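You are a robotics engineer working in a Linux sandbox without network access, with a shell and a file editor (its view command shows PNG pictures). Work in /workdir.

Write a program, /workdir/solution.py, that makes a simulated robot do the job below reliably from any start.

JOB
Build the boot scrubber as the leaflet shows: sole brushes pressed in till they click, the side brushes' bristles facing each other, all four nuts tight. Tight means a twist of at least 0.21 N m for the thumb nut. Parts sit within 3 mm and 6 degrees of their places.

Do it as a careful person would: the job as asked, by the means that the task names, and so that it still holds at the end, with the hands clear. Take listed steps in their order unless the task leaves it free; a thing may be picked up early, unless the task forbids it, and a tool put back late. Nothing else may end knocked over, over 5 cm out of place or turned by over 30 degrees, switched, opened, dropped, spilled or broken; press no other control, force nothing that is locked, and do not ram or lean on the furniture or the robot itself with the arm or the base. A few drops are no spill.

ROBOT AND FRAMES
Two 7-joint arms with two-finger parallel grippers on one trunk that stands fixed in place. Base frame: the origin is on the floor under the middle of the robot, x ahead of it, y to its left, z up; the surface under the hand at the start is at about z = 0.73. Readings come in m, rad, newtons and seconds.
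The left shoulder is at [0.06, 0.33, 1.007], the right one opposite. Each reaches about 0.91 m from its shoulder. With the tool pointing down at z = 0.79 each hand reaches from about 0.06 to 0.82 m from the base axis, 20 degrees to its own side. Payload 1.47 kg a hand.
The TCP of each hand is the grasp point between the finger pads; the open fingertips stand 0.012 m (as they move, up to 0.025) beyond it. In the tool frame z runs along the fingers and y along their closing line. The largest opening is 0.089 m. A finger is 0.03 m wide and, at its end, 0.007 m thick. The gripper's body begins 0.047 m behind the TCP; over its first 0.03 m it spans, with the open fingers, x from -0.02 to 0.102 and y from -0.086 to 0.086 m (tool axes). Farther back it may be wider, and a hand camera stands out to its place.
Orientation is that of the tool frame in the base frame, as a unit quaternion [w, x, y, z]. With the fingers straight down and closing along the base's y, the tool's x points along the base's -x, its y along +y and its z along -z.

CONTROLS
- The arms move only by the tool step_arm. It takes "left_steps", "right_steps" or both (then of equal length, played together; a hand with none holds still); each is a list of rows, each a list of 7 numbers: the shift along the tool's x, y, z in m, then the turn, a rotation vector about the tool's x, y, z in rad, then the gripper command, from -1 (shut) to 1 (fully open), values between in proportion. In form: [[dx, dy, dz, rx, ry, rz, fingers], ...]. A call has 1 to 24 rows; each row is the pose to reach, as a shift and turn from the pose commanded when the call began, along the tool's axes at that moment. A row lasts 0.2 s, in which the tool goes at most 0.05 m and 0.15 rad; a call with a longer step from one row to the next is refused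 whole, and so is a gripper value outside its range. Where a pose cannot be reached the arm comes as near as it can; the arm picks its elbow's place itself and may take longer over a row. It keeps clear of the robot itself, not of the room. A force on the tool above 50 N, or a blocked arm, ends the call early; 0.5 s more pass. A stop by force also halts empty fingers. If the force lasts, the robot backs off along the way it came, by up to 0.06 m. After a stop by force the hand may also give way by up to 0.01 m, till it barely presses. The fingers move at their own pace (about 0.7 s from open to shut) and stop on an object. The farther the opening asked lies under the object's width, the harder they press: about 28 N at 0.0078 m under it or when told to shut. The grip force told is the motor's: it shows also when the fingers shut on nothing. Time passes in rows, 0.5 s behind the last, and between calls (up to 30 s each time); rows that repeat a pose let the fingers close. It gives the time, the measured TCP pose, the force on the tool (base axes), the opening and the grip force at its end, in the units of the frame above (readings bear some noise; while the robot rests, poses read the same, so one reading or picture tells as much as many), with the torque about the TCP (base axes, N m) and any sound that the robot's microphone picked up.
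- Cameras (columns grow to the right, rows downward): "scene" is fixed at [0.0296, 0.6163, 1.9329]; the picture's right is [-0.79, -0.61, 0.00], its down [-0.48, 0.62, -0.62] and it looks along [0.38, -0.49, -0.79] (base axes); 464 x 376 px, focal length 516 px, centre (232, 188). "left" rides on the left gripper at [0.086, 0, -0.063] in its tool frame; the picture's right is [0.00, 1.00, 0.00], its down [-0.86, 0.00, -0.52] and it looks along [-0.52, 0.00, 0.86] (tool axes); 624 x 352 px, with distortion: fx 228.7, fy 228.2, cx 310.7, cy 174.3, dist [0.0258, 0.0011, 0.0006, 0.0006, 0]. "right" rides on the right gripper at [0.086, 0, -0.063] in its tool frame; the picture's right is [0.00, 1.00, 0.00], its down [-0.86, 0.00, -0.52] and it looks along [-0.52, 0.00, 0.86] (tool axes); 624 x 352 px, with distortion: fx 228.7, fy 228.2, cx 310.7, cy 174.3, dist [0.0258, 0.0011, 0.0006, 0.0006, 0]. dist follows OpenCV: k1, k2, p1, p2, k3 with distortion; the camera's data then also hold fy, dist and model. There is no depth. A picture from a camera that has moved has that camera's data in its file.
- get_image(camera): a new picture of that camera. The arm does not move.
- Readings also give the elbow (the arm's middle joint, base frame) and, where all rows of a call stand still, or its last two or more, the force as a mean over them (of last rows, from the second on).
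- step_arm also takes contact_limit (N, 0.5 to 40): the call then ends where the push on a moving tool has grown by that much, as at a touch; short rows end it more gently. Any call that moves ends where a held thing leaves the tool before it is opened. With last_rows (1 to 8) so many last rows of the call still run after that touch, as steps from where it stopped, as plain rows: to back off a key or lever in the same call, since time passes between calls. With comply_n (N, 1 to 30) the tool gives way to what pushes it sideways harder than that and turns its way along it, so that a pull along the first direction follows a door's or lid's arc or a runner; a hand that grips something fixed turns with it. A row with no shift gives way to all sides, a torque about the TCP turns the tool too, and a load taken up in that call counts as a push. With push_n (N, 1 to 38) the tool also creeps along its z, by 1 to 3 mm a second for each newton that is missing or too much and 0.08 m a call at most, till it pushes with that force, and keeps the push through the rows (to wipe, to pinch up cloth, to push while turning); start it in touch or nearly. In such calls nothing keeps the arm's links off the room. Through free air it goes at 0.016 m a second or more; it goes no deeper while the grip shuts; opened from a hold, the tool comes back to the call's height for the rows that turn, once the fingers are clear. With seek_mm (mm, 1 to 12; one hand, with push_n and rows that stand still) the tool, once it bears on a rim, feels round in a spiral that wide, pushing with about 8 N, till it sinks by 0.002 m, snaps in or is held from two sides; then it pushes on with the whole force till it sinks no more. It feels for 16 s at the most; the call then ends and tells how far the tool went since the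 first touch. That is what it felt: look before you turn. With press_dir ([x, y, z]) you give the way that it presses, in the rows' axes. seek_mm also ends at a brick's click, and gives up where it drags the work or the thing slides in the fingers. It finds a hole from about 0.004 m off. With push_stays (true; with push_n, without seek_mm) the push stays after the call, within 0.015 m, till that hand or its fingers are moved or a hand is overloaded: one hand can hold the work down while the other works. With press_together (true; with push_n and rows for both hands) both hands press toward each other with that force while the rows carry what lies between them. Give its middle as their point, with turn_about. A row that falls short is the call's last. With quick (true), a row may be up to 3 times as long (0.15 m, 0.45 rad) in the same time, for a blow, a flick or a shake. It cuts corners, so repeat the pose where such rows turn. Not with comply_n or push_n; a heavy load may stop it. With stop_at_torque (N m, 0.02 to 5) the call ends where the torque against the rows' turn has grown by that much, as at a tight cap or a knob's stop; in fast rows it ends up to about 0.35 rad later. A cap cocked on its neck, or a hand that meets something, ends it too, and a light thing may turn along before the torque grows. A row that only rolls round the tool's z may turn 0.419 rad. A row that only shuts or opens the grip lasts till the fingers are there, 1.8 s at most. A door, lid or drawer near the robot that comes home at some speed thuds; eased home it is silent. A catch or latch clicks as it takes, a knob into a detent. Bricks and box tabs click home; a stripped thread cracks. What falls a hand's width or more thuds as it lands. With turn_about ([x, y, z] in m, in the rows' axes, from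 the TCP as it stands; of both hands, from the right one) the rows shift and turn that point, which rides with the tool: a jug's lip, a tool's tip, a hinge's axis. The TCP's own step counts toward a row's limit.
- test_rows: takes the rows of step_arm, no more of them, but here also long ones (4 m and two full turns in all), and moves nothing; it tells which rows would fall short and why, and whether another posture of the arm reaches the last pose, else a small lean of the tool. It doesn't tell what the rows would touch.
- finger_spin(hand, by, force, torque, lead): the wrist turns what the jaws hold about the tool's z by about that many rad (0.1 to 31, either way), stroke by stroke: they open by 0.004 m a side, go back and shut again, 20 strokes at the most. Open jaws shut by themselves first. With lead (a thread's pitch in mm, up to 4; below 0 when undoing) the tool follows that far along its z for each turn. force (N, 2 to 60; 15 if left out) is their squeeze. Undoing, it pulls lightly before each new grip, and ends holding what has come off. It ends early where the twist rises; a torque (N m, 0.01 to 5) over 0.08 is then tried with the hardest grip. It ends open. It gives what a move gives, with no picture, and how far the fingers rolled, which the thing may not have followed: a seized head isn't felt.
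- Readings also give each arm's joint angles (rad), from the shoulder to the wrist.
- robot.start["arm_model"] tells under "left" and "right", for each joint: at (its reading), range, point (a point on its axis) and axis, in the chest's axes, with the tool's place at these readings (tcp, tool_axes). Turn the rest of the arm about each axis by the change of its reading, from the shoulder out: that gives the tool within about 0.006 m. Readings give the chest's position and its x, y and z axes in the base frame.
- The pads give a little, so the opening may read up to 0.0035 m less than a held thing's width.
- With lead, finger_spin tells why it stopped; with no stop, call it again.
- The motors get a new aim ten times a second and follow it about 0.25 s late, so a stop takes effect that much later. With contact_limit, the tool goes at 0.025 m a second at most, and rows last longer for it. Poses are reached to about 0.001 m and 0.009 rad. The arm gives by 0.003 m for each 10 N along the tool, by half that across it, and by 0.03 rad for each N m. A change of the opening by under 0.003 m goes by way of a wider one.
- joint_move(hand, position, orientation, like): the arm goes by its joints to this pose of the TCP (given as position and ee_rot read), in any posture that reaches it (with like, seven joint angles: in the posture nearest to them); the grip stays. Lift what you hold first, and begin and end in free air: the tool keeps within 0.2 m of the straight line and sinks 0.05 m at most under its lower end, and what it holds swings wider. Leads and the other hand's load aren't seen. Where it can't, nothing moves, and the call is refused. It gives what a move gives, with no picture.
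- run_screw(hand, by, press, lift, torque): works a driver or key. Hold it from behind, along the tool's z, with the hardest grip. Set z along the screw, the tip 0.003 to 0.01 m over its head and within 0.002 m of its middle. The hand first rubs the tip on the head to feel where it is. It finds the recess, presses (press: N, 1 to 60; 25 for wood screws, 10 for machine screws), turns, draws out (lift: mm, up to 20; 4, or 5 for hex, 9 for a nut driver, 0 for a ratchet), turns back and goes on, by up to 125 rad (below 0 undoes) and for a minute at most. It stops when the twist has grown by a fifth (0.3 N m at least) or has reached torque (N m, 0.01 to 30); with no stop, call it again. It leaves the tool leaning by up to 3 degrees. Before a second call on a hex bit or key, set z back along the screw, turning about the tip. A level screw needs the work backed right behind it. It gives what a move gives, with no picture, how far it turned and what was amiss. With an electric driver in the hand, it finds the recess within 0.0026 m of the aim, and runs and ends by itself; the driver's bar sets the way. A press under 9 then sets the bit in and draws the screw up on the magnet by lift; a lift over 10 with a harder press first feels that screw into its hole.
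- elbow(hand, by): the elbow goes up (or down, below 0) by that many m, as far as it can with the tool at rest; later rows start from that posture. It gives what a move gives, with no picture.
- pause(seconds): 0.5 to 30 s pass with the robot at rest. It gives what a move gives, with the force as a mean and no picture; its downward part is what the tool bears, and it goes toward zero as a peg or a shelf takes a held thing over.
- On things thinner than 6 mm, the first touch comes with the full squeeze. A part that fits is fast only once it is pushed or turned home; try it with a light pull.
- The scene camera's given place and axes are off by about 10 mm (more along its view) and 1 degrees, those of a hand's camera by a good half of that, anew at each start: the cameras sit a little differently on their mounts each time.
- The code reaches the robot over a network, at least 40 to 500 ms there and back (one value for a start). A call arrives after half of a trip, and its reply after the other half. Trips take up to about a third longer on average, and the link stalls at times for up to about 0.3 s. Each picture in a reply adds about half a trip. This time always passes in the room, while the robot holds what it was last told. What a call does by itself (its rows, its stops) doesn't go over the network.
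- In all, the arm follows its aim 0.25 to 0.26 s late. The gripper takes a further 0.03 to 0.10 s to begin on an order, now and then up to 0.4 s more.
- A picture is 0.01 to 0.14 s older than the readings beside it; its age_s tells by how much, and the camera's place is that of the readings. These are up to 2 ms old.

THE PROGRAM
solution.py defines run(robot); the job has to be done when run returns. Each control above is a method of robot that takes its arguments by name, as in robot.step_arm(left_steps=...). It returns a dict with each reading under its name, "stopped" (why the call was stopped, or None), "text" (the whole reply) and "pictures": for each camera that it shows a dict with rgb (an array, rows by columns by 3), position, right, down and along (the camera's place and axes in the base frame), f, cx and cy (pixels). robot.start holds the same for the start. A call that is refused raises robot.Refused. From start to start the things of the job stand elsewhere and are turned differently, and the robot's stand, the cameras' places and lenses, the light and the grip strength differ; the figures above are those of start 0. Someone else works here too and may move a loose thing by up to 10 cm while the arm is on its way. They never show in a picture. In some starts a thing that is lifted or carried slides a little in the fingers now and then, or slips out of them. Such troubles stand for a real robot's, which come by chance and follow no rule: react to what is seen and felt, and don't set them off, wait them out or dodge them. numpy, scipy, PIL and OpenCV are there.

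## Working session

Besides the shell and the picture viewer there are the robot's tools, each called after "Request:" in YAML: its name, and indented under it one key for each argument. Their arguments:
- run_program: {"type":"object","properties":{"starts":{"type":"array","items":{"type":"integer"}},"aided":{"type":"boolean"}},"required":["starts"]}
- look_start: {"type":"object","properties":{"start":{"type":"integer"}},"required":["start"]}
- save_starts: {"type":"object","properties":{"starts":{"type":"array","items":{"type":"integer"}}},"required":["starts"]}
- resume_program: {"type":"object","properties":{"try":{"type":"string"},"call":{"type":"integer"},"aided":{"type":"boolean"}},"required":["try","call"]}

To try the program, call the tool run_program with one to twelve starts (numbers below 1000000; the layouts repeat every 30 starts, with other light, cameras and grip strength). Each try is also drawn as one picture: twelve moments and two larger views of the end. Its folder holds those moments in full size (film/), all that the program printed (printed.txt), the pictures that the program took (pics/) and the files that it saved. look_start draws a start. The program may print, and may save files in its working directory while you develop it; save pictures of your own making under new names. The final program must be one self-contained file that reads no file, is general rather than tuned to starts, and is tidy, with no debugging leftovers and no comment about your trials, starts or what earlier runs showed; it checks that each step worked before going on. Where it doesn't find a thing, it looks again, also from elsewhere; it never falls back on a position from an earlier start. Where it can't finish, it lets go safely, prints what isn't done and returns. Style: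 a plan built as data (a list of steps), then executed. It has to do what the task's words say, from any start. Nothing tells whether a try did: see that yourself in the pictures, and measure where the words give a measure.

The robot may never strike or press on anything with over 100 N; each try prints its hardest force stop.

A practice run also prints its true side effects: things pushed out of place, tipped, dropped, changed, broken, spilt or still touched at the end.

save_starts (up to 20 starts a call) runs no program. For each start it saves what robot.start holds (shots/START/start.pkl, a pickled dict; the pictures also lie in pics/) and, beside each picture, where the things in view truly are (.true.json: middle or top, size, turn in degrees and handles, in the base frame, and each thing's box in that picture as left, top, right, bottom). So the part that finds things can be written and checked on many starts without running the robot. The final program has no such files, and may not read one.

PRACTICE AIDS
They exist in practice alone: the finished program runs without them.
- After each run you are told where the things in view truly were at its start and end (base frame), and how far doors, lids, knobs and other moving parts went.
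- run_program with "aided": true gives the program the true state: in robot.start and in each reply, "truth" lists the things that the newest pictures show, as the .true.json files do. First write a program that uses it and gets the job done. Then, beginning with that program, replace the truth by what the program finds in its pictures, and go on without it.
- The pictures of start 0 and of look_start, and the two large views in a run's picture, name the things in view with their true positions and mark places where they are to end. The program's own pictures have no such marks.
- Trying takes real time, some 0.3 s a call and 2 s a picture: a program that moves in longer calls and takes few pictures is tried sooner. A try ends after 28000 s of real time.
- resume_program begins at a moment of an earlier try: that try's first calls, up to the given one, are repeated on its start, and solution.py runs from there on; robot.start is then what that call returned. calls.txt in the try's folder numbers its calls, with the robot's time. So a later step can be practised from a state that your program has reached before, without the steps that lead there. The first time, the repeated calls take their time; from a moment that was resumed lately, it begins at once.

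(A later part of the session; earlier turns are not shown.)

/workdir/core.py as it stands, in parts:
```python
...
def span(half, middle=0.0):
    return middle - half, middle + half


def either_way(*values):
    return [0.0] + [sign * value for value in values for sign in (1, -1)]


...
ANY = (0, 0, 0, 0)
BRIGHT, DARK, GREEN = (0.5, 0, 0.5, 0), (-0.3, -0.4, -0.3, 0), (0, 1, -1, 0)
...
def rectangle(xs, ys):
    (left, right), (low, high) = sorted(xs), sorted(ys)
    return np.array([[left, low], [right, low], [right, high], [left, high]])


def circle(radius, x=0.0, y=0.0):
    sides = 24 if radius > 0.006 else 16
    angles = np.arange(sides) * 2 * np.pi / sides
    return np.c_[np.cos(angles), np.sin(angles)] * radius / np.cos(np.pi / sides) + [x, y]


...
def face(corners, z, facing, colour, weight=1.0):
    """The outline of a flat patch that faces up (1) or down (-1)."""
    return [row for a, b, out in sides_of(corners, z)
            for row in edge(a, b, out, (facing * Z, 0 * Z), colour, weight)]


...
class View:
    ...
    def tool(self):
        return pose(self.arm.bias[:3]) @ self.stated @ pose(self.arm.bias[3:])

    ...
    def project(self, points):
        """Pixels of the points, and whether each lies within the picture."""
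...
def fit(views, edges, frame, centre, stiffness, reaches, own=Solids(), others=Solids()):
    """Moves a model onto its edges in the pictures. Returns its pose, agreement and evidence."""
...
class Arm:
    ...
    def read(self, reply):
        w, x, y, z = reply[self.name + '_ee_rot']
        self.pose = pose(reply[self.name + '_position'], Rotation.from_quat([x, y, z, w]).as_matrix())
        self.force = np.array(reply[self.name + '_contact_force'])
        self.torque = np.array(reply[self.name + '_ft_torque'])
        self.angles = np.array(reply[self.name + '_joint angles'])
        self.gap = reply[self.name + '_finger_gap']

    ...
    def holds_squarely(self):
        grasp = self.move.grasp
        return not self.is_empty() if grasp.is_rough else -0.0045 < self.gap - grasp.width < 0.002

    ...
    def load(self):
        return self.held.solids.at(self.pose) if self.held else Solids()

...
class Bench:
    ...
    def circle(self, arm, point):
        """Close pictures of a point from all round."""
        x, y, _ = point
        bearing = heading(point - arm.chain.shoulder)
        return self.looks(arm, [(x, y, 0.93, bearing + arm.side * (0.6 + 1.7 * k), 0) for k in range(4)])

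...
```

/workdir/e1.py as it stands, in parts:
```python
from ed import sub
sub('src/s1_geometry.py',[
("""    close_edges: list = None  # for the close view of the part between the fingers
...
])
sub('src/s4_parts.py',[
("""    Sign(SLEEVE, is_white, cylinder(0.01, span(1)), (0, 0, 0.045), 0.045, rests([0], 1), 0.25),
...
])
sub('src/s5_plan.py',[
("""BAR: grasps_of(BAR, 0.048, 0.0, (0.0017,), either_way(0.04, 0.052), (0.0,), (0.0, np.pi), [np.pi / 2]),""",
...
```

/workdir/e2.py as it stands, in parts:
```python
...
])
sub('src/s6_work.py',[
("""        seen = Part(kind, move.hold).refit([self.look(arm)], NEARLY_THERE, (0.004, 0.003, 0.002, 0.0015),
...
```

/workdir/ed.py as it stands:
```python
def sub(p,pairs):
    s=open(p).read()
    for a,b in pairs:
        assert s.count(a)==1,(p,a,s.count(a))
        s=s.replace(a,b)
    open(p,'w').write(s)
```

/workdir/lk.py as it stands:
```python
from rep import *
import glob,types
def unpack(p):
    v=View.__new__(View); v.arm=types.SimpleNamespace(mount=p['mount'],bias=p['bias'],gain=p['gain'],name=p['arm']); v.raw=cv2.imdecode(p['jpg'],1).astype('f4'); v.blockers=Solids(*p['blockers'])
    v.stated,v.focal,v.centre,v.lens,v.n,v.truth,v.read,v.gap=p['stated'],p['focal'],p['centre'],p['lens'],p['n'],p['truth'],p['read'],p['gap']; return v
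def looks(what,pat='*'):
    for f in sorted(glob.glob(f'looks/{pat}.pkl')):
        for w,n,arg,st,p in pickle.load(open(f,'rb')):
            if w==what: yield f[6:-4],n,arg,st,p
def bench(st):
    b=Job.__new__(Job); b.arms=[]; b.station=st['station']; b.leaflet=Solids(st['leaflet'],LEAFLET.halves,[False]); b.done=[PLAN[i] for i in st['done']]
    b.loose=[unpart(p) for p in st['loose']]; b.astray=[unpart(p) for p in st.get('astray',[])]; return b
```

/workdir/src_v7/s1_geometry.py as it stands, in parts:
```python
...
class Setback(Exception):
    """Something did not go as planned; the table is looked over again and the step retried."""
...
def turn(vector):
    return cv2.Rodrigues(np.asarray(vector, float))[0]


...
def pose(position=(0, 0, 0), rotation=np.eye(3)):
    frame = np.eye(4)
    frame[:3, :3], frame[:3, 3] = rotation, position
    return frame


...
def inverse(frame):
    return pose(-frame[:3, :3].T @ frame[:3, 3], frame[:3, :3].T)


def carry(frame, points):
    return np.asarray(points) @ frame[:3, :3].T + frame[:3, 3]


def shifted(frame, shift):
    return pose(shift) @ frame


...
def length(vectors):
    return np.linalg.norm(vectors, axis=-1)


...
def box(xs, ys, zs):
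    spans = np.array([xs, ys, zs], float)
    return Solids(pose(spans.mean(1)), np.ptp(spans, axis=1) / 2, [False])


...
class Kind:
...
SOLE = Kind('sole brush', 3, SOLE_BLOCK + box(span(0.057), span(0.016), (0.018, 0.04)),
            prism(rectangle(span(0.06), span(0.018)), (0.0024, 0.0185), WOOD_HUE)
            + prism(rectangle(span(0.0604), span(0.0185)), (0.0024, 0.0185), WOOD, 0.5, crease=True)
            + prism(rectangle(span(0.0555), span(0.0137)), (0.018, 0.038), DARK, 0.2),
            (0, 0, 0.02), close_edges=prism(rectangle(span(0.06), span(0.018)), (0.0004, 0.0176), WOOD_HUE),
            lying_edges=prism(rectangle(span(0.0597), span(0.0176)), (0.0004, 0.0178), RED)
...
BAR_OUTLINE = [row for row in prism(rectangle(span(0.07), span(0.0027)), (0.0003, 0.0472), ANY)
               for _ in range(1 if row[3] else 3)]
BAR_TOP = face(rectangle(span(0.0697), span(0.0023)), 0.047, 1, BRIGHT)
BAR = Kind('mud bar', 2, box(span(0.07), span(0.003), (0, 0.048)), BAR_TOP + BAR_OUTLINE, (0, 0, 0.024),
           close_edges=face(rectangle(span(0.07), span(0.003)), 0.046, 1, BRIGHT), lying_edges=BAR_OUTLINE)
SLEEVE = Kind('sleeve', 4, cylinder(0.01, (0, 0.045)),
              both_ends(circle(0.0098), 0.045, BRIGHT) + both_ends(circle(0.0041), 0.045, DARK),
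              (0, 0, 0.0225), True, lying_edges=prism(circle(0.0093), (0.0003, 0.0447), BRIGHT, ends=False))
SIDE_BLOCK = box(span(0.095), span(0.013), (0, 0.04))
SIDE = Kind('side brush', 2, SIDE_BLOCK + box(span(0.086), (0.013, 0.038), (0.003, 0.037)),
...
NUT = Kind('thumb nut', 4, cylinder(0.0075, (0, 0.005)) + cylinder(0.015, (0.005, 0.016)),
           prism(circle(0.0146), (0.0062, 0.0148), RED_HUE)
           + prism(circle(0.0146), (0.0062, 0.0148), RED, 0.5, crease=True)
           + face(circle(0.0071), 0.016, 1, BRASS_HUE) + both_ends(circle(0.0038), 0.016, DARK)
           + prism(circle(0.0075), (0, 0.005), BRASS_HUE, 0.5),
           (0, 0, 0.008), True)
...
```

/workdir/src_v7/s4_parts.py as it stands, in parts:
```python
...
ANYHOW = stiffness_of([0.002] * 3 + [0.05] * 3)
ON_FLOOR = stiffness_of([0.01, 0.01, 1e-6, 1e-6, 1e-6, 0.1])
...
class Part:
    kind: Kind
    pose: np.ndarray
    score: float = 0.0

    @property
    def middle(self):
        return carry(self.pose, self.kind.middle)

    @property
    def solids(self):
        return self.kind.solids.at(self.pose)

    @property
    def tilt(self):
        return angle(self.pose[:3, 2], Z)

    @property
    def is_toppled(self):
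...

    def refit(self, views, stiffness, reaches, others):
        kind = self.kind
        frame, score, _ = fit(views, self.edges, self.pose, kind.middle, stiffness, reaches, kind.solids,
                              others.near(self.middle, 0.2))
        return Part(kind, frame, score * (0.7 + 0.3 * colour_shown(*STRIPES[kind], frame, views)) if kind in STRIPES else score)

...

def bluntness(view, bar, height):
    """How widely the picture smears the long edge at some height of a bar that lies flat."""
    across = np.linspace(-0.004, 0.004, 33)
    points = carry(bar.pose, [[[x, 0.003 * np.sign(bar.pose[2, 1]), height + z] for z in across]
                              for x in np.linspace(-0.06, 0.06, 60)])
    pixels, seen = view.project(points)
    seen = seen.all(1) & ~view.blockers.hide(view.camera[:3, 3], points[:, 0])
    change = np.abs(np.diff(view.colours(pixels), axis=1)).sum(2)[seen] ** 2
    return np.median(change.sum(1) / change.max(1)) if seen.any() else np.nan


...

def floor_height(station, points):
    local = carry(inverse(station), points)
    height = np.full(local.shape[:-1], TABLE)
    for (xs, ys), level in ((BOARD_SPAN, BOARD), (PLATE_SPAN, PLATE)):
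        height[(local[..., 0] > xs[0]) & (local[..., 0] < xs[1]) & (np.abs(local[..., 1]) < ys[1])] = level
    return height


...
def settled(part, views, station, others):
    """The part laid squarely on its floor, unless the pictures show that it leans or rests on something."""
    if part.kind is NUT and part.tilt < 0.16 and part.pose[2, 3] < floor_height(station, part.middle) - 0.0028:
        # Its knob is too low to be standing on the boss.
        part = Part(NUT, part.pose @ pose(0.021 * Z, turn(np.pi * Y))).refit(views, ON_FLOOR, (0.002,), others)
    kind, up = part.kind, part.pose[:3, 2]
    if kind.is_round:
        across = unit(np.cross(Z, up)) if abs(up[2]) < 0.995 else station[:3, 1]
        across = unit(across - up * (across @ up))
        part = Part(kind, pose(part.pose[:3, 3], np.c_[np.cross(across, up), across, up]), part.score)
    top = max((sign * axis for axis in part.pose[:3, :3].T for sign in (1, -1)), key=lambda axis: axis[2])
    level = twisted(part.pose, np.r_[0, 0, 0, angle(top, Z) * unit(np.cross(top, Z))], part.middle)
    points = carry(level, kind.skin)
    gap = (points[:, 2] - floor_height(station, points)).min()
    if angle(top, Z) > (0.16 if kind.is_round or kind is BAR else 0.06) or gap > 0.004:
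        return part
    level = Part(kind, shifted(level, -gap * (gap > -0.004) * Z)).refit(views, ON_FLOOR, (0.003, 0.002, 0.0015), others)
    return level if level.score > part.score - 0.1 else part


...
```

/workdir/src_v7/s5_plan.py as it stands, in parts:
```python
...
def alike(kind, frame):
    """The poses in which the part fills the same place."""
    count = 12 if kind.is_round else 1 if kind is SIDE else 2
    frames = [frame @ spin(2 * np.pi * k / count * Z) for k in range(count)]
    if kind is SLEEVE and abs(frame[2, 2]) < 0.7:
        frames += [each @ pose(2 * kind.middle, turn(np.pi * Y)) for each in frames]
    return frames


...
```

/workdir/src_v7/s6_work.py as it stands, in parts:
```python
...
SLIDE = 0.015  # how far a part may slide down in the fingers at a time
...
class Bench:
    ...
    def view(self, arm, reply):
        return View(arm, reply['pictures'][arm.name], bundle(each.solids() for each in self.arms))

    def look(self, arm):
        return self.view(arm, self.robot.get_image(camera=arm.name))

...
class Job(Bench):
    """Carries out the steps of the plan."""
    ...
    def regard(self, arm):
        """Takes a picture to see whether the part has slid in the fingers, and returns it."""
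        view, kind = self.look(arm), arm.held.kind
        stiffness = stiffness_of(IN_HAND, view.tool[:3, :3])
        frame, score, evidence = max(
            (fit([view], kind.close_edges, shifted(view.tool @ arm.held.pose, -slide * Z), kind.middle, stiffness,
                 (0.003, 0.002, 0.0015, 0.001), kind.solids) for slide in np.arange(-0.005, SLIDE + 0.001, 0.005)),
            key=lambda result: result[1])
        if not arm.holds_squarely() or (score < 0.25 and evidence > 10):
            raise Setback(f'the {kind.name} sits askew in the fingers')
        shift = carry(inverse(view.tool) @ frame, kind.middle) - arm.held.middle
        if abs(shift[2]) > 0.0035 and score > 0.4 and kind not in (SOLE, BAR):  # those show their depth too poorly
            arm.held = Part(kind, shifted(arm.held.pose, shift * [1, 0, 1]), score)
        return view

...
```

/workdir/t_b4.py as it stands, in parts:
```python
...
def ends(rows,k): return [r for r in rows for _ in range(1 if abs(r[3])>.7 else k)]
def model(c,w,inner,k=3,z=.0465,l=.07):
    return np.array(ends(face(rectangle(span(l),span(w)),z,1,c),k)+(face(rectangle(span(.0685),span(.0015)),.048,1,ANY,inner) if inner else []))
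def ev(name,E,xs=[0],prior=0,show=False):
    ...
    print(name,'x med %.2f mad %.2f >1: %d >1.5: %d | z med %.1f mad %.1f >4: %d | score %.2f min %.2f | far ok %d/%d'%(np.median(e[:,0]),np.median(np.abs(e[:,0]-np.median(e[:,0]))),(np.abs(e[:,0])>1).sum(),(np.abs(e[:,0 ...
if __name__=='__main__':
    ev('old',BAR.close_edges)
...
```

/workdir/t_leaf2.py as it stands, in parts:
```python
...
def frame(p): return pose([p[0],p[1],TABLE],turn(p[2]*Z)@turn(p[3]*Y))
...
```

```bash
cd /workdir && export OMP_NUM_THREADS=1 OPENBLAS_NUM_THREADS=1 && cat > t_b5.py <<'E'
from t_b4 import *
def m2(w,wi,k,inner=.5,l=.07): return np.array(ends(face(rectangle(span(l),span(w)),.0465,1,ANY)+face(rectangle(span(l-.0015),span(wi)),.048,1,ANY,inner),k))
ev('a',model(ANY,.00305,.5),xs=either_way(.004),show=True)
ev('b',m2(.00307,.0015,5),xs=either_way(.004),show=True)
ev('c',m2(.00307,.0015,5,1),xs=either_way(.004),show=True)
ev('d',m2(.00307,.0015,5),xs=either_way(.004),prior=5,show=True)
E
python t_b5.py
```

```text
    013_13 114 [ 1.   0.2 -1.   0.6 -0.6  0.  -0. ]
    013_16 139 [ 3.1  0.2  0.6  0.6  0.4 -0.  -0.2]
    014_22 87 [ 0.9  0.  -0.7  0.6 -0.2  0.1 -0.2]
    014_27 205 [ 1.3 -0.6 -1.2  0.6 -1.1  0.5  7.4]
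    014_27 237 [ 1.5 -0.4  0.   0.6 -1.6  0.3  6.7]
    019_104 189 [ 1.1  0.2 -0.6  0.7  7.2 -0.4  0.1]
    019_107 188 [ 1.4 -0.1 -1.6  0.6  0.8 -0.  -0.5]
    019_112 181 [-3.9 -0.9 -3.8  0.7  0.7  0.6  1.1]
    019_114 118 [-9.6 -0.7  2.5  0.6 14.8  0.6 -0.1]
    019_123 182 [ 1.6  0.1 -0.2  0.7  1.7 -0.2 -0.3]
    019_71 120 [ 1.1  0.4 -3.7  0.6  6.3 -0.3 -0. ]
    021_186 418 [ 1.2  0.4 -0.7  0.6 -1.9 -0.5 -1. ]
    021_191 284 [-1.6 -0.3 15.1  0.6  0.   0.3  0.3]
a x med 0.11 mad 0.34 >1: 8 >1.5: 5 | z med -0.4 mad 0.5 >4: 1 | score 0.63 min 0.54 | far ok 4/5 true >1: 23 >1.5: 14
    013_16 139 [ 3.1  0.2  0.9  0.6  0.4 -0.  -0.2]
    013_57 114 [ 1.2 -0.2 -0.2  0.7 -0.9  0.1 -0.5]
    014_0 78 [ 1.2 -0.7 -1.1  0.6 -0.8  0.5 -0.1]
    014_0 85 [-1.   0.3  0.8  0.6 -0.2 -0.2  0. ]
    014_2 50 [-1.   0.2  0.6  0.6 -0.1 -0.3 -0.3]
    014_27 205 [ 1.  -0.6 -2.4  0.6 -1.1  0.5  7.4]
    014_27 237 [ 1.4 -0.4 -1.6  0.6 -1.6  0.3  6.7]
    019_104 189 [ 1.   0.2 -0.4  0.7  7.2 -0.4  0.1]
    019_107 188 [ 1.2 -0.1 -1.3  0.6  0.8 -0.  -0.5]
    019_112 181 [-1.3 -0.9 -2.9  0.7  0.7  0.6  1.1]
    019_114 118 [-9.6 -0.7  2.9  0.6 14.8  0.6 -0.1]
    019_123 182 [ 2.   0.1 -2.2  0.7  1.7 -0.2 -0.3]
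    019_146 167 [-1.   0.2 -0.7  0.7 -1.  -0.4  0.3]
    019_71 120 [ 0.9  0.4 -3.4  0.6  6.3 -0.3 -0. ]
    021_186 418 [ 1.6  0.5 -1.7  0.7 -1.9 -0.5 -1. ]
    021_188 353 [ 1.5 -0.4 -0.8  0.7  2.7  0.6  0.9]
    021_190 341 [ 1.1 -0.8 -2.7  0.7 -2.   0.5  0.1]
b x med 0.03 mad 0.35 >1: 12 >1.5: 3 | z med -0.3 mad 0.5 >4: 0 | score 0.64 min 0.58 | far ok 4/5 true >1: 23 >1.5: 14
    013_16 139 [ 3.   0.1  1.3  0.6  0.4 -0.  -0.2]
    014_0 64 [-0.9  0.2  0.8  0.6 -0.2 -0.1 -0.1]
    014_0 85 [-1.   0.3  0.8  0.6 -0.2 -0.2  0. ]
    014_27 205 [ 1.  -0.6 -2.4  0.6 -1.1  0.5  7.4]
    014_27 237 [ 1.2 -0.4 -1.4  0.6 -1.6  0.3  6.7]
    019_107 188 [ 1.   0.  -1.4  0.6  0.8 -0.  -0.5]
    019_112 181 [-0.9 -0.9 -4.2  0.6  0.7  0.6  1.1]
    019_114 118 [-9.6 -0.6  2.   0.5 14.8  0.6 -0.1]
    019_123 182 [ 1.7  0.1 -0.3  0.7  1.7 -0.2 -0.3]
    019_146 167 [-1.   0.2 -0.9  0.6 -1.  -0.4  0.3]
    019_146 220 [-1.5 -0.5  4.2  0.7  1.5  0.3 -0.8]
    021_184 235 [-1.1 -0.9  0.4  0.5  3.3  0.4  5.5]
    021_186 418 [ 1.6  0.5 -1.8  0.6 -1.9 -0.5 -1. ]
    021_188 353 [ 1.6 -0.4 -1.   0.6  2.7  0.6  0.9]
    021_196 291 [-2.  -0.2 -5.6  0.6  0.5  0.4  4.2]
c x med 0.01 mad 0.41 >1: 9 >1.5: 6 | z med -0.2 mad 0.6 >4: 3 | score 0.58 min 0.50 | far ok 4/5 true >1: 23 >1.5: 14
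    013_16 139 [ 3.1  0.2  0.9  0.6  0.4 -0.  -0.2]
    014_0 78 [ 1.2 -0.7 -1.1  0.6 -0.8  0.5 -0.1]
    014_0 85 [-1.   0.3  0.8  0.6 -0.2 -0.2  0. ]
    014_2 50 [-1.   0.2  0.6  0.6 -0.1 -0.3 -0.3]
    014_27 109 [ 0.3  0.3 -5.   0.6 -0.  -0.4  6.4]
    014_27 205 [ 1.  -0.6 -2.4  0.6 -1.1  0.5  7.4]
    014_27 237 [ 1.4 -0.4 -1.6  0.6 -1.6  0.3  6.7]
    019_104 189 [ 1.   0.2 -0.4  0.7  7.2 -0.4  0.1]
    019_112 181 [-1.3 -0.9 -2.9  0.7  0.7  0.6  1.1]
    019_114 118 [-9.6 -0.7  2.9  0.6 14.8  0.6 -0.1]
    019_123 182 [ 2.   0.1 -2.2  0.7  1.7 -0.2 -0.3]
    019_146 167 [-1.   0.2 -0.7  0.7 -1.  -0.4  0.3]
    019_71 120 [ 0.9  0.4 -3.4  0.6  6.3 -0.3 -0. ]
    021_186 418 [ 1.2  0.4 -0.6  0.7 -1.9 -0.5 -1. ]
    021_188 353 [ 1.5 -0.4 -0.8  0.7  2.7  0.6  0.9]
    021_190 341 [ 1.1 -0.8 -2.7  0.7 -2.   0.5  0.1]
d x med 0.09 mad 0.31 >1: 10 >1.5: 2 | z med -0.3 mad 0.5 >4: 1 | score 0.64 min 0.58 | far ok 4/5 true >1: 23 >1.5: 14
```

```bash
cd /workdir && export OMP_NUM_THREADS=1 OPENBLAS_NUM_THREADS=1 && cat > t_b5.py <<'E'
from t_b4 import *
def m3(k,inner=.5,c=BRIGHT):
    o=face(rectangle(span(.07),span(.00307)),.0465,1,ANY)+face(rectangle(span(.0685),span(.0015)),.048,1,ANY,inner)
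    e=face(rectangle(span(.07),span(.00307)),.0465,1,c)
    return np.array([r for r in o if r[3]]+[r for r in e if not r[3]]*k)
if __name__=='__main__':
  ev('e',m3(5),xs=either_way(.004),show=True)
  ev('f',m3(5,c=(.2,0,.2,0)),xs=either_way(.004),show=True)
  ev('g',m3(5,c=(.3,0,0,0)),xs=either_way(.004),show=True)
E
python t_b5.py
```

```text
    013_16 139 [ 3.1  0.1  1.   0.6  0.4 -0.  -0.2]
    013_40 166 [-3.2  1.  14.8  0.6 -0.5 -0.6  0.2]
    014_27 205 [ 1.5 -0.6 -1.2  0.7 -1.1  0.5  7.4]
    014_27 237 [ 1.7 -0.4 -0.8  0.6 -1.6  0.3  6.7]
    019_104 189 [ 0.9  0.2 -0.8  0.7  7.2 -0.4  0.1]
    019_107 163 [-4.5  0.1  1.2  0.6  8.9 -0.1 -0.2]
    019_107 188 [ 1.3 -0.1 -1.6  0.6  0.8 -0.  -0.5]
    019_112 181 [-1.4 -0.9 -2.8  0.7  0.7  0.6  1.1]
    019_114 118 [-10.9  -0.6   1.8   0.5  14.8   0.6  -0.1]
    019_123 182 [ 1.9  0.1 -2.1  0.7  1.7 -0.2 -0.3]
    019_71 120 [ 1.   0.5 -1.7  0.6  6.3 -0.3 -0. ]
    021_191 284 [-1.6 -0.3 15.5  0.6  0.   0.3  0.3]
    021_204 231 [-1.  -0.4 -0.3  0.7  0.   0.4 -0.7]
e x med -0.02 mad 0.32 >1: 8 >1.5: 5 | z med -0.2 mad 0.8 >4: 2 | score 0.66 min 0.57 | far ok 3/5 true >1: 23 >1.5: 14
    013_16 139 [ 3.1  0.1  1.   0.6  0.4 -0.  -0.2]
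    013_40 166 [-3.2  1.  14.8  0.6 -0.5 -0.6  0.2]
    014_27 205 [ 1.5 -0.6 -1.2  0.7 -1.1  0.5  7.4]
    014_27 237 [ 1.7 -0.4 -0.8  0.6 -1.6  0.3  6.7]
    019_104 189 [ 0.9  0.2 -0.8  0.7  7.2 -0.4  0.1]
    019_107 163 [-4.5  0.1  1.2  0.6  8.9 -0.1 -0.2]
    019_107 188 [-0.9 -0.  -0.1  0.4  0.8 -0.  -0.5]
    019_112 181 [-1.4 -0.9 -2.8  0.7  0.7  0.6  1.1]
    019_114 118 [-10.9  -0.6   1.8   0.5  14.8   0.6  -0.1]
    019_123 182 [ 1.9  0.1 -2.1  0.7  1.7 -0.2 -0.3]
    019_71 120 [ 1.   0.5 -0.6  0.6  6.3 -0.3 -0. ]
    021_191 284 [-1.6 -0.3 15.5  0.6  0.   0.3  0.3]
    021_204 231 [-1.  -0.4 -0.3  0.7  0.   0.4 -0.7]
f x med -0.00 mad 0.34 >1: 7 >1.5: 5 | z med -0.1 mad 0.9 >4: 2 | score 0.66 min 0.40 | far ok 3/5 true >1: 23 >1.5: 14
    013_16 139 [ 3.1  0.1  1.   0.6  0.4 -0.  -0.2]
    013_40 166 [-3.2  1.  14.8  0.6 -0.5 -0.6  0.2]
    014_27 205 [ 1.  -0.6  1.5  0.7 -1.1  0.5  7.4]
    014_27 237 [ 1.7 -0.4 -0.8  0.6 -1.6  0.3  6.7]
    019_104 189 [ 0.9  0.2 -0.8  0.7  7.2 -0.4  0.1]
    019_107 163 [-0.7  0.3  5.6  0.6  8.9 -0.1 -0.2]
    019_107 188 [-0.9 -0.  -0.1  0.4  0.8 -0.  -0.5]
    019_112 181 [-0.4 -0.9 -4.6  0.7  0.7  0.6  1.1]
    019_114 118 [-10.9  -0.6   1.8   0.5  14.8   0.6  -0.1]
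    019_123 182 [ 1.9  0.1 -2.1  0.7  1.7 -0.2 -0.3]
    019_71 120 [ 1.   0.5 -0.6  0.6  6.3 -0.3 -0. ]
    021_188 540 [-0.9  0.2  1.2  0.6  1.3 -0.2  0.1]
    021_191 284 [-1.6 -0.3 15.5  0.6  0.   0.3  0.3]
g x med -0.00 mad 0.34 >1: 5 >1.5: 5 | z med -0.1 mad 0.9 >4: 3 | score 0.66 min 0.40 | far ok 4/5 true >1: 23 >1.5: 14
```

```bash
cd /workdir && export OMP_NUM_THREADS=1 OPENBLAS_NUM_THREADS=1 && cat > e.py <<'E'
from ed import sub
sub('src/s1_geometry.py',[
("""BAR_TOP = face(rectangle(span(0.0697), span(0.0023)), 0.047, 1, BRIGHT)
BAR = Kind('mud bar', 2, box(span(0.07), span(0.003), (0, 0.048)), BAR_TOP + BAR_OUTLINE, (0, 0, 0.024),
           close_edges=face(rectangle(span(0.07), span(0.003)), 0.046, 1, BRIGHT), lying_edges=BAR_OUTLINE)
""","""BAR_TOP = face(rectangle(span(0.0697), span(0.0023)), 0.047, 1, BRIGHT)
BAR_CHAMFERS = ([row for row in face(rectangle(span(0.07), span(0.00307)), 0.0465, 1, ANY)
                 + face(rectangle(span(0.0685), span(0.0015)), 0.048, 1, ANY, 0.5) if row[3]]
                + [row for row in face(rectangle(span(0.07), span(0.003)), 0.0465, 1, BRIGHT, 5) if not row[3]])
BAR = Kind('mud bar', 2, box(span(0.07), span(0.003), (0, 0.048)), BAR_TOP + BAR_OUTLINE, (0, 0, 0.024),
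           close_edges=BAR_CHAMFERS, lying_edges=BAR_OUTLINE)
""")])
s=open('src/s4_parts.py').read(); a=s.index('def bluntness'); b=s.index('def floor_height'); open('src/s4_parts.py','w').write(s[:a]+s[b:])
sub('src/s4_parts.py',[
("""    def refit(self, views, stiffness, reaches, others):
""","""    @property
    def upturned(self):
        return Part(self.kind, self.pose @ pose(2 * self.kind.middle * Z, turn(np.pi * Y)), self.score)

    def refit(self, views, stiffness, reaches, others):
"""),
("""    if part.kind is NUT and part.tilt < 0.16 and part.pose[2, 3] < floor_height(station, part.middle) - 0.0028:
        # Its knob is too low to be standing on the boss.
        part = Part(NUT, part.pose @ pose(0.021 * Z, turn(np.pi * Y))).refit(views, ON_FLOOR, (0.002,), others)
""","""    if part.kind is NUT:  # its knob looks much the same on the other side
        rival = Part(NUT, part.upturned.pose @ pose(-0.0025 * Z)).refit(views, ANYHOW, (0.004, 0.003, 0.002, 0.0015), others)
        part = rival if rival.score > part.score + 0.02 else part
    elif part.kind is not SOLE and part.tilt > np.pi / 2:  # these are the same either way up
        part = part.upturned
""")])
sub('src/s5_plan.py',[
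("""    if kind is SLEEVE and abs(frame[2, 2]) < 0.7:
        frames += [each @ pose(2 * kind.middle, turn(np.pi * Y)) for each in frames]
""","""    if kind not in (SOLE, NUT) and abs(frame[2, 2]) < 0.7:
        frames += [Part(kind, each).upturned.pose for each in frames]
""")])
sub('src/s6_work.py',[
("""        frame, score, evidence = max(
            (fit([view], kind.close_edges, shifted(view.tool @ arm.held.pose, -slide * Z), kind.middle, stiffness,
                 (0.003, 0.002, 0.0015, 0.001), kind.solids) for slide in np.arange(-0.005, SLIDE + 0.001, 0.005)),
            key=lambda result: result[1])
        if not arm.holds_squarely() or (score < 0.25 and evidence > 10):
            raise Setback(f'the {kind.name} sits askew in the fingers')
        shift = carry(inverse(view.tool) @ frame, kind.middle) - arm.held.middle
        if abs(shift[2]) > 0.0035 and score > 0.4 and kind not in (SOLE, BAR):  # those show their depth too poorly
            arm.held = Part(kind, shifted(arm.held.pose, shift * [1, 0, 1]), score)
""","""        fits = []
        for slide, along in itertools.product(np.arange(-0.005, SLIDE + 0.001, 0.005), either_way(0.004) if kind is BAR else [0]):
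            frame, *match = fit([view], kind.close_edges, shifted(view.tool @ held.pose @ pose(along * X), -slide * Z),
                                kind.middle, stiffness, (0.003, 0.002, 0.0015, 0.001), kind.solids)
            fits.append((carry(inverse(view.tool) @ frame, kind.middle) - held.middle, *match))
        shift, score, evidence = max(fits, key=lambda each: each[1] - 5 * (kind is BAR) * length(each[0]))
        if not arm.holds_squarely() or (score < 0.25 and evidence > 10):
            raise Setback(f'the {kind.name} sits askew in the fingers')
        if score > 0.4 and kind is BAR:
            along = shift @ held.pose[:3, 0]
            arm.held = Part(kind, held.pose @ pose((along - np.clip(along, *span(0.0005))) * X))
        elif score > 0.4 and abs(shift[2]) > 0.0035 and kind is not SOLE:  # which, like a bar, shows its depth poorly
            arm.held = Part(kind, shifted(held.pose, shift * [1, 0, 1]))
"""),
("""        view, kind = self.look(arm), arm.held.kind
""","""        view, held, kind = self.look(arm), arm.held, arm.held.kind
""")])
E
python e.py && cat > t_b6.py <<'E'
from lk import *
R=[]
for r,n,h,p,t in pickle.load(open('barreg.pkl','rb')):
    v=unpack(p); j=Job.__new__(Job); j.look=lambda a:v; arm=types.SimpleNamespace(held=Part(BAR,h),holds_squarely=lambda:True)
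    e=lambda:1e3*(carry(inverse(v.read),t['centre'])-arm.held.middle)@h[:3,0]
    a=e(); j.regard(arm); b=e(); R.append((a,b))
    if abs(b)>1.2: print(r,n,'%.1f -> %.1f'%(a,b),t['tilt'])
R=np.abs(R); print([(R>x).sum(0) for x in (.5,1,1.5,2)])
E
python t_b6.py; cat t_flip.py
```

```text
013_16 139 -0.3 -> 2.7 0
014_27 237 1.6 -> 1.6 1
019_107 163 -8.9 -> -5.0 0
019_107 188 -0.9 -> 1.4 0
019_114 118 -14.8 -> -14.8 0
021_180 229 2.1 -> 1.2 0
021_184 235 -2.1 -> -1.4 1
021_186 238 1.7 -> 1.3 0
021_186 418 1.9 -> 1.6 180
021_188 540 -1.3 -> -1.3 179
021_190 341 2.0 -> 1.2 0
[array([60, 47]), array([28, 13]), array([19,  5]), array([9, 3])]
from b2 import *
KNOB=np.array(prism(circle(0.0146), (0.0062, 0.0148), RED_HUE)+prism(circle(0.0146), (0.0062, 0.0148), RED, 0.5, crease=True))
for f in sorted(glob.glob('cases/*thu.pkl')):
    kind,V,T,b,new=case(f); o=b.built()
    for t in new:
        if 10<t['tilt']<170: continue
        c=np.array(t['centre']); vs=best_views(V,c,6); r=[]
        for R in (np.eye(3),turn(np.pi*Y)):
            p=Part(NUT,pose(c,R)@pose(-NUT.middle)).refit(vs,ON_FLOOR,(.003,.002,.0015),o)
            r+=[p.score,*fit(vs,KNOB,p.pose,NUT.middle,ON_FLOOR,(),NUT.solids,o)[1:]]
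        print(f[6:-4],t['tilt'],np.round(r,2))
```

```bash
cd /workdir && export OMP_NUM_THREADS=1 OPENBLAS_NUM_THREADS=1 && cat > t_b7.py <<'E'
from lk import *
rows=[]
for r,n,h,p,t in pickle.load(open('barreg.pkl','rb')):
    if (r,n) in [('013_16',139),('014_27',237),('019_107',163),('019_107',188),('021_186',418),('021_190',341)]:
        v=unpack(p); im=cv2.resize(v.raw[20:240,280:345].astype('u1'),None,fx=4,fy=4,interpolation=cv2.INTER_CUBIC)
        px,_=v.project(carry(v.tool@h,np.c_[rectangle(span(.07),span(.003)),[.0465]*4]))
        for q in px: cv2.circle(im,tuple(np.int32((q+.5-[280,20])*4)),3,(255,0,0),-1)
        cv2.putText(im,r,(5,20),0,.7,(255,255,0),2); rows.append(im); print(r,n,np.round(h[:3],3).tolist())
cv2.imwrite('v/a.png',np.hstack(rows)[...,::-1])
E
python t_b7.py
```

```text
013_16 139 [[-0.98, 0.0, 0.199, -0.007], [0.0, 1.0, 0.0, 0.0], [-0.199, 0.0, -0.98, 0.051]]
014_27 237 [[-1.0, 0.0, 0.0, 0.0], [0.0, 1.0, 0.0, 0.0], [0.0, 0.0, -1.0, 0.05]]
019_107 163 [[-1.0, 0.0, 0.0, 0.0], [0.0, 1.0, 0.0, 0.0], [0.0, 0.0, -1.0, 0.051]]
019_107 188 [[-0.921, 0.0, -0.389, -0.004], [0.0, 1.0, 0.0, 0.0], [0.389, 0.0, -0.921, 0.065]]
021_186 418 [[-1.0, 0.0, 0.0, -0.02], [0.0, 1.0, 0.0, 0.0], [0.0, 0.0, -1.0, 0.051]]
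021_190 341 [[-1.0, 0.0, 0.0, -0.019], [0.0, 1.0, 0.0, 0.0], [0.0, 0.0, -1.0, 0.052]]
```

View /workdir/v/a.png

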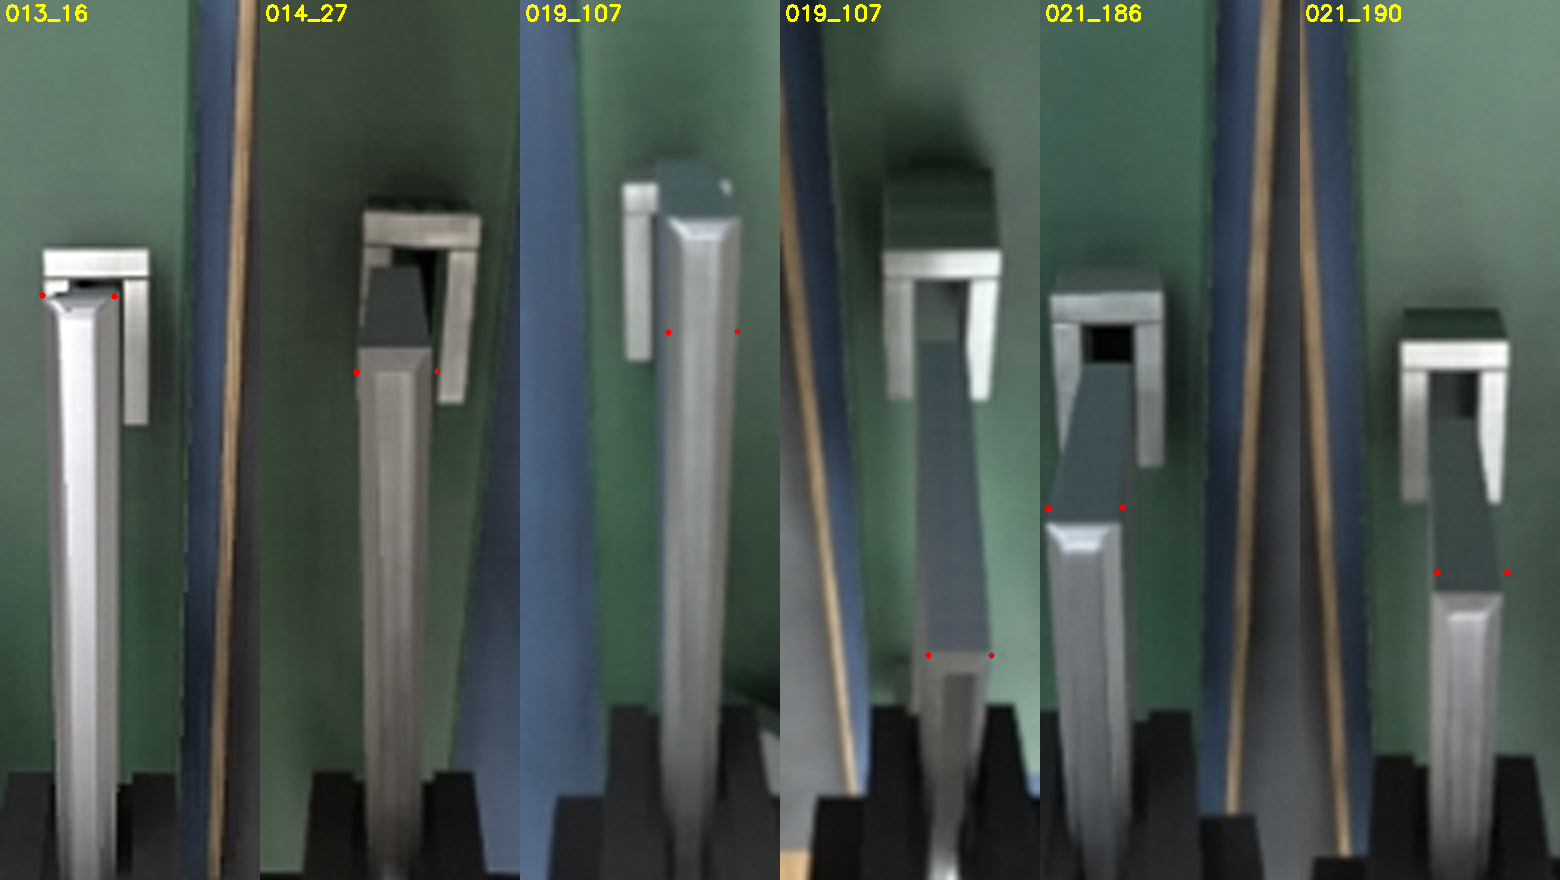

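```bash
cd /workdir && export OMP_NUM_THREADS=1 OPENBLAS_NUM_THREADS=1 && cat > e.py <<'E'
from ed import sub
sub('src/s6_work.py',[("each[1] - 5 * (kind is BAR) * length(each[0]))","each[1] - (kind is BAR) * length(each[0] * [15, 0, 5]))")])
E
python e.py; python t_b6.py; cat bench.py t_bs.py; ls cases | tr '\n' ' '
```

```text
013_16 139 -0.3 -> 2.7 0
014_27 237 1.6 -> 1.6 1
019_107 163 -8.9 -> -8.1 0
019_114 118 -14.8 -> -14.8 0
021_180 229 2.1 -> 1.2 0
021_184 235 -2.1 -> -1.4 1
021_186 238 1.7 -> 1.3 0
021_186 418 1.9 -> 1.6 180
021_188 540 -1.3 -> -1.3 179
021_190 341 2.0 -> 1.7 0
[array([60, 47]), array([28, 13]), array([19,  6]), array([9, 3])]
"""bench.py runs...: compares each survey's loose list with the truth"""
from rep import *
import sys
def surveys(run):
    ev,views,arms=events('runs/'+run); k0=None
    for i,(n,name,args,st,k) in enumerate(ev):
        if name=='>survey': k0=k
        if name=='>find_loose': before=st; fitted=[PLAN[x[1]] for x in args[1]] if len(args)>1 else [PLAN[i] for i in st['done']]
        if name=='<find_loose' and k0 is not None:
            for a,s in zip(arms,st['arms']): a.mount,a.bias,a.gain=s['mount'],s['bias'],s['gain']
            V=views[k0:k]; T=[]
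            for v in V[::-1]:
                for t in v.truth or []:
                    if t['name'] in NAME.values() and not any(o['name']==t['name'] and length(np.array(o['centre'])-t['centre'])<.004 for o in T): T.append(t)
            yield n,V,T,before,st,fitted
def compare(T,loose,S,fitted):
    out=[]; used=set()
    for t in T:
        kind=[k for k in KINDS if NAME[k.name]==t['name']][0]; c=np.array(t['centre'])
        if any(s.kind is kind and length((carry(S@s.seat,kind.middle)-c)[:2])<.005 and abs((carry(S@s.seat,kind.middle)-c)[2])<.012 for s in fitted): continue
        P=[p for p in loose if p.kind is kind]; p=min(P,key=lambda p:length(p.middle-c)) if P else None
        d=length(p.middle-c) if p else 1
        if d<.03: used.add(id(p))
        dt=abs(np.degrees(p.tilt)-t['tilt']) if p else 0
        if kind is SLEEVE: dt=min(dt,abs(180-np.degrees(p.tilt)-t['tilt'])) if p else 0
        if kind is BAR and p and p.is_toppled: dt=min(dt,abs(180-np.degrees(p.tilt)-t['tilt']))
        if d>.0045 or dt>7: out.append('%s %s y%.0f t%.0f: %s'%(kind.name[:4],np.round((c-S[:3,3])*1e3).astype(int),t['yaw'],t['tilt'],'MISS' if d>.03 else 'off %.0f t%.0f s%.2f'%(d*1e3,np.degrees(p.tilt),p.score)))
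    out+=['GHOST %s %s s%.2f'%(p.kind.name[:4],np.round((p.middle-S[:3,3])*1e3).astype(int),p.score) for p in loose if id(p) not in used]
    return out
if __name__=='__main__':
  for run in sys.argv[1:]:
    last=None
    for n,V,T,before,st,fitted in surveys(run):
        o=compare(T,[unpart(p) for p in st['loose']],st['station'],fitted)
        print(run[4:],n,' | '.join(o) if o!=last or not o else '"'); last=o
from b2 import *
import lk
res={}; seen=set()
def score(b,step,views,done):
    seat=b.station@step.seat; K=step.kind; c=carry(seat,K.middle); sp=stiffness_of([0.0008, 0.0008, 0.003, 0.02, 0.02, 0.02])
    others=(STUD_SOLIDS+bundle(s.kind.solids.at(s.seat) for s in done)).at(b.station)
    if K is BAR: fr,sc,_=fit(views,K.close_edges,seat,K.middle,sp,(0.003, 0.002, 0.0015),K.solids,others); p=Part(K,fr,sc)
    else: p=max((Part(K,shifted(seat,h*Z)).refit(views,sp,(0.003,0.002,0.0015),others) for h in np.arange(0,1.6*step.proud+.001,.004)),key=lambda p:p.score)
    x,y,h=p.middle-c
    return p.score*(np.hypot(x,y)<.003 and abs(h)<.0025+1.6*step.proud and p.tilt<.1)
def cls(b,step,T):
    c=carry(b.station@step.seat,step.kind.middle); d=min([length((c-t['centre'])*[1,1,.2 if step.proud else 1]) for t in T if t['name']==NAME[step.kind.name]]+[1])
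    return 'seated' if d<.003 else 'proud' if d<.02 else 'empty'
for f in sorted(glob.glob('cases/01[359]*.pkl')):
    key=f.rsplit('_',1)[0]
    if key in seen: continue
    seen.add(key); kind,V,T,b,new=case(f)
    todo=[s for s in PLAN if s not in b.done]
    for step in b.done[-1:]+[s for s in todo if s.kind is todo[0].kind]:
        s=score(b,step,best_views(V,(b.station@step.seat)[:3,3],4),[s for s in b.done if s is not step]); res.setdefault((step.kind.name,'survey',cls(b,step,T)),[]).append((round(float(s),2),key[6:]))
for run,n,i,st,p in lk.looks('seat'):
    b=lk.bench(st); v=lk.unpack(p); step=PLAN[i]; s=score(b,step,[v],b.done); res.setdefault((step.kind.name,'look',cls(b,step,v.truth)),[]).append((round(float(s),2),f'{run}_{n}'))
for k,v in sorted(res.items()): v.sort(); print(*k,len(v),'med',v[len(v)//2][0],*(v[:5] if k[2]=='seated' else v[-5:]))
013_13_264_sid.pkl 013_13_317_sid.pkl 013_15_80_sle.pkl 013_15_80_sol.pkl 013_16_198_sle.pkl 013_16_408_thu.pkl 013_16_519_thu.pkl 013_23_540_thu.pkl 013_23_603_thu.pkl 013_34_437_thu.pkl 013_40_339_thu.pkl 013_40_458_thu.pkl 013_40_71_sol.pkl 013_52_428_thu.pkl 013_55_185_mud.pkl 013_55_217_mud.pkl 013_55_287_mud.pkl 013_55_287_sid.pkl 013_55_374_sle.pkl 013_55_70_sol.pkl 013_57_528_thu.pkl 013_59_455_sle.pkl 013_59_486_sle.pkl 013_59_707_thu.pkl 013_59_772_thu.pkl 013_6_396_sle.pkl 013_6_485_sle.pkl 013_6_617_thu.pkl 013_6_685_thu.pkl 015_60_152_mud.pkl 015_60_194_mud.pkl 015_60_260_sid.pkl 015_60_301_sid.pkl 015_60_83_sle.pkl 015_60_83_sol.pkl 015_62_126_sid.pkl 015_62_276_sol.pkl 015_62_319_sol.pkl 015_62_84_sid.pkl 015_65_124_mud.pkl 015_65_186_mud.pkl 015_65_186_sid.pkl 015_65_227_sid.pkl 015_65_398_sol.pkl 015_65_476_sid.pkl 015_65_476_sol.pkl 015_65_559_sol.pkl 015_65_622_sol.pkl 015_65_82_mud.pkl 015_68_148_mud.pkl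 015_68_193_mud.pkl 015_68_257_sid.pkl 015_68_298_sid.pkl 015_68_345_sid.pkl 015_68_428_sid.pkl 015_68_428_sol.pkl 015_68_529_sid.pkl 015_68_591_mud.pkl 015_68_591_sid.pkl 015_68_632_sid.pkl 015_68_81_sol.pkl 015_74_130_sol.pkl 015_74_206_mud.pkl 015_74_248_mud.pkl 015_74_310_mud.pkl 015_74_310_sid.pkl 015_74_353_sid.pkl 015_74_391_sid.pkl 015_74_443_sid.pkl 015_74_501_sol.pkl 015_74_551_sid.pkl 015_74_551_sol.pkl 015_74_598_sid.pkl 015_74_84_sol.pkl 015_77_148_mud.pkl 015_77_193_mud.pkl 015_77_234_mud.pkl 015_77_303_sid.pkl 015_77_345_sid.pkl 015_77_392_sid.pkl 015_77_439_sid.pkl 015_77_496_sid.pkl 015_77_496_sol.pkl 015_77_531_sol.pkl 015_77_81_sol.pkl 015_80_125_sid.pkl 015_80_291_sol.pkl 015_80_85_sid.pkl 015_82_145_mud.pkl 015_82_186_mud.pkl 015_82_247_sid.pkl 015_82_289_sid.pkl 015_82_371_sid.pkl 015_82_461_sid.pkl 015_82_557_sid.pkl 015_82_557_sol.pkl 015_82_617_mud.pkl 015_82_659_mud.pkl 015_82_81_sol.pkl 015_84_110_sol.pkl 015_84_178_mud.pkl 015_84_219_mud.pkl 015_84_284_mud.pkl 015_84_284_sid.pkl 015_84_325_sid.pkl 015_84_373_sid.pkl 015_84_421_sid.pkl 015_84_462_sol.pkl 015_84_529_mud.pkl 015_84_649_mud.pkl 015_84_67_sol.pkl 015_86_151_mud.pkl 015_86_192_mud.pkl 015_86_251_mud.pkl 015_86_297_sid.pkl 015_86_338_sid.pkl 015_86_422_sid.pkl 015_86_84_sol.pkl 015_89_126_mud.pkl 015_89_190_sid.pkl 015_89_233_sid.pkl 015_89_363_sid.pkl 015_89_363_sol.pkl 015_89_411_sol.pkl 015_89_457_sid.pkl 015_89_457_sol.pkl 015_89_508_sid.pkl 015_89_508_sol.pkl 015_89_82_mud.pkl 019_100_261_mud.pkl 019_100_303_thu.pkl 019_100_333_sid.pkl 019_100_379_sid.pkl 019_100_422_thu.pkl 019_100_508_thu.pkl 019_104_178_sid.pkl 019_104_267_sle.pkl 019_104_335_sle.pkl 019_104_432_sid.pkl 019_104_475_sid.pkl 019_104_561_sid.pkl 019_107_150_mud.pkl 019_107_237_mud.pkl 019_107_237_sle.pkl 019_107_297_sle.pkl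 019_107_420_sid.pkl 019_107_482_sid.pkl 019_107_564_thu.pkl 019_107_634_thu.pkl 019_112_171_mud.pkl 019_112_235_thu.pkl 019_112_280_sid.pkl 019_112_328_thu.pkl 019_112_372_thu.pkl 019_112_66_sol.pkl 019_114_167_mud.pkl 019_114_235_mud.pkl 019_114_235_sid.pkl 019_114_280_sid.pkl 019_114_326_sid.pkl 019_114_372_thu.pkl 019_114_464_mud.pkl 019_114_464_sle.pkl 019_114_528_sle.pkl 019_114_644_sid.pkl 019_114_732_thu.pkl 019_114_798_thu.pkl 019_123_151_mud.pkl 019_123_232_sle.pkl 019_123_366_sid.pkl 019_123_407_sid.pkl 019_123_519_thu.pkl 019_123_611_thu.pkl 019_125_169_mud.pkl 019_125_252_sle.pkl 019_125_314_sle.pkl 019_125_426_sid.pkl 019_125_489_thu.pkl 019_125_644_thu.pkl 019_139_175_mud.pkl 019_139_258_sle.pkl 019_139_401_sid.pkl 019_139_488_thu.pkl 019_146_154_mud.pkl 019_146_315_sle.pkl 019_146_387_sle.pkl 019_146_441_sle.pkl 019_146_534_sid.pkl 019_146_576_sid.pkl 019_146_647_thu.pkl 019_146_691_thu.pkl 019_150_113_sol.pkl 019_150_179_mud.pkl 019_150_248_mud.pkl 019_150_248_thu.pkl 019_150_295_thu.pkl 019_150_408_sle.pkl 019_150_531_thu.pkl 019_150_575_thu.pkl 019_150_619_thu.pkl 019_150_662_thu.pkl 019_150_706_thu.pkl 019_150_749_thu.pkl 019_150_792_thu.pkl 019_158_151_mud.pkl 019_158_223_mud.pkl 019_158_223_thu.pkl 019_158_270_thu.pkl 019_158_310_thu.pkl 019_158_359_thu.pkl 019_158_406_sid.pkl 019_158_451_sle.pkl 019_158_500_sid.pkl 019_158_543_thu.pkl 019_71_1020_mud.pkl 019_71_1020_thu.pkl 019_71_163_mud.pkl 019_71_225_mud.pkl 019_71_266_sle.pkl 019_71_400_sid.pkl 019_71_490_thu.pkl 019_71_601_thu.pkl 019_71_737_mud.pkl 021_180_183_mud.pkl 021_180_336_sle.pkl 021_180_408_sle.pkl 021_180_474_sid.pkl 021_180_543_sid.pkl 021_180_652_thu.pkl 021_180_82_sol.pkl 021_183_249_mud.pkl 021_183_85_sle.pkl 021_183_85_sol.pkl 021_184_128_sol.pkl 021_184_193_mud.pkl 021_184_360_sle.pkl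 021_184_451_sid.pkl 021_184_515_thu.pkl 021_184_639_thu.pkl 021_184_785_thu.pkl 021_184_957_thu.pkl 021_186_186_sol.pkl 021_186_298_mud.pkl 021_186_298_sid.pkl 021_186_346_sid.pkl 021_186_394_sid.pkl 021_186_497_sle.pkl 021_186_632_sid.pkl 021_186_696_thu.pkl 021_186_799_thu.pkl 021_186_985_thu.pkl 021_188_1041_sid.pkl 021_188_108_sol.pkl 021_188_1100_thu.pkl 021_188_1207_thu.pkl 021_188_155_sol.pkl 021_188_243_mud.pkl 021_188_283_mud.pkl 021_188_283_sid.pkl 021_188_480_sid.pkl 021_188_530_mud.pkl 021_188_621_sle.pkl 021_188_690_sle.pkl 021_188_759_sle.pkl 021_188_866_sle.pkl 021_188_927_sid.pkl 021_188_966_sid.pkl 021_190_148_sol.pkl 021_190_306_mud.pkl 021_190_514_sle.pkl 021_190_653_sid.pkl 021_190_718_thu.pkl 021_190_812_thu.pkl 021_190_881_thu.pkl 021_191_129_sol.pkl 021_191_193_mud.pkl 021_191_273_mud.pkl 021_191_357_sle.pkl 021_191_397_sle.pkl 021_191_456_sle.pkl 021_191_521_sle.pkl 021_191_573_sle.pkl 021_191_636_sid.pkl 021_191_727_thu.pkl 021_196_162_sol.pkl 021_196_189_sol.pkl 021_196_281_mud.pkl 021_196_377_sle.pkl 021_196_509_sid.pkl 021_196_587_thu.pkl 021_196_656_thu.pkl 021_196_82_sol.pkl 021_202_117_sol.pkl 021_202_158_sol.pkl 021_202_203_sol.pkl 021_202_311_mud.pkl 021_202_311_sid.pkl 021_202_436_sid.pkl 021_202_436_sle.pkl 021_202_552_sid.pkl 021_202_620_thu.pkl 021_202_732_thu.pkl 021_203_108_sol.pkl 021_203_155_sol.pkl 021_203_282_mud.pkl 021_203_403_sle.pkl 021_203_495_sle.pkl 021_203_560_sid.pkl 021_203_645_thu.pkl 021_203_714_thu.pkl 021_203_757_thu.pkl 021_203_904_thu.pkl 021_204_218_mud.pkl 021_204_309_sle.pkl 021_204_423_sid.pkl 021_204_510_thu.pkl 021_204_84_sol.pkl 021_207_188_sid.pkl 021_207_188_sol.pkl 021_207_298_mud.pkl 021_207_393_sle.pkl 021_207_535_sid.pkl 021_207_562_sid.pkl 021_207_674_thu.pkl 021_207_742_thu.pkl 021_207_83_sol.pkl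 021_207_925_thu.pkl 
```

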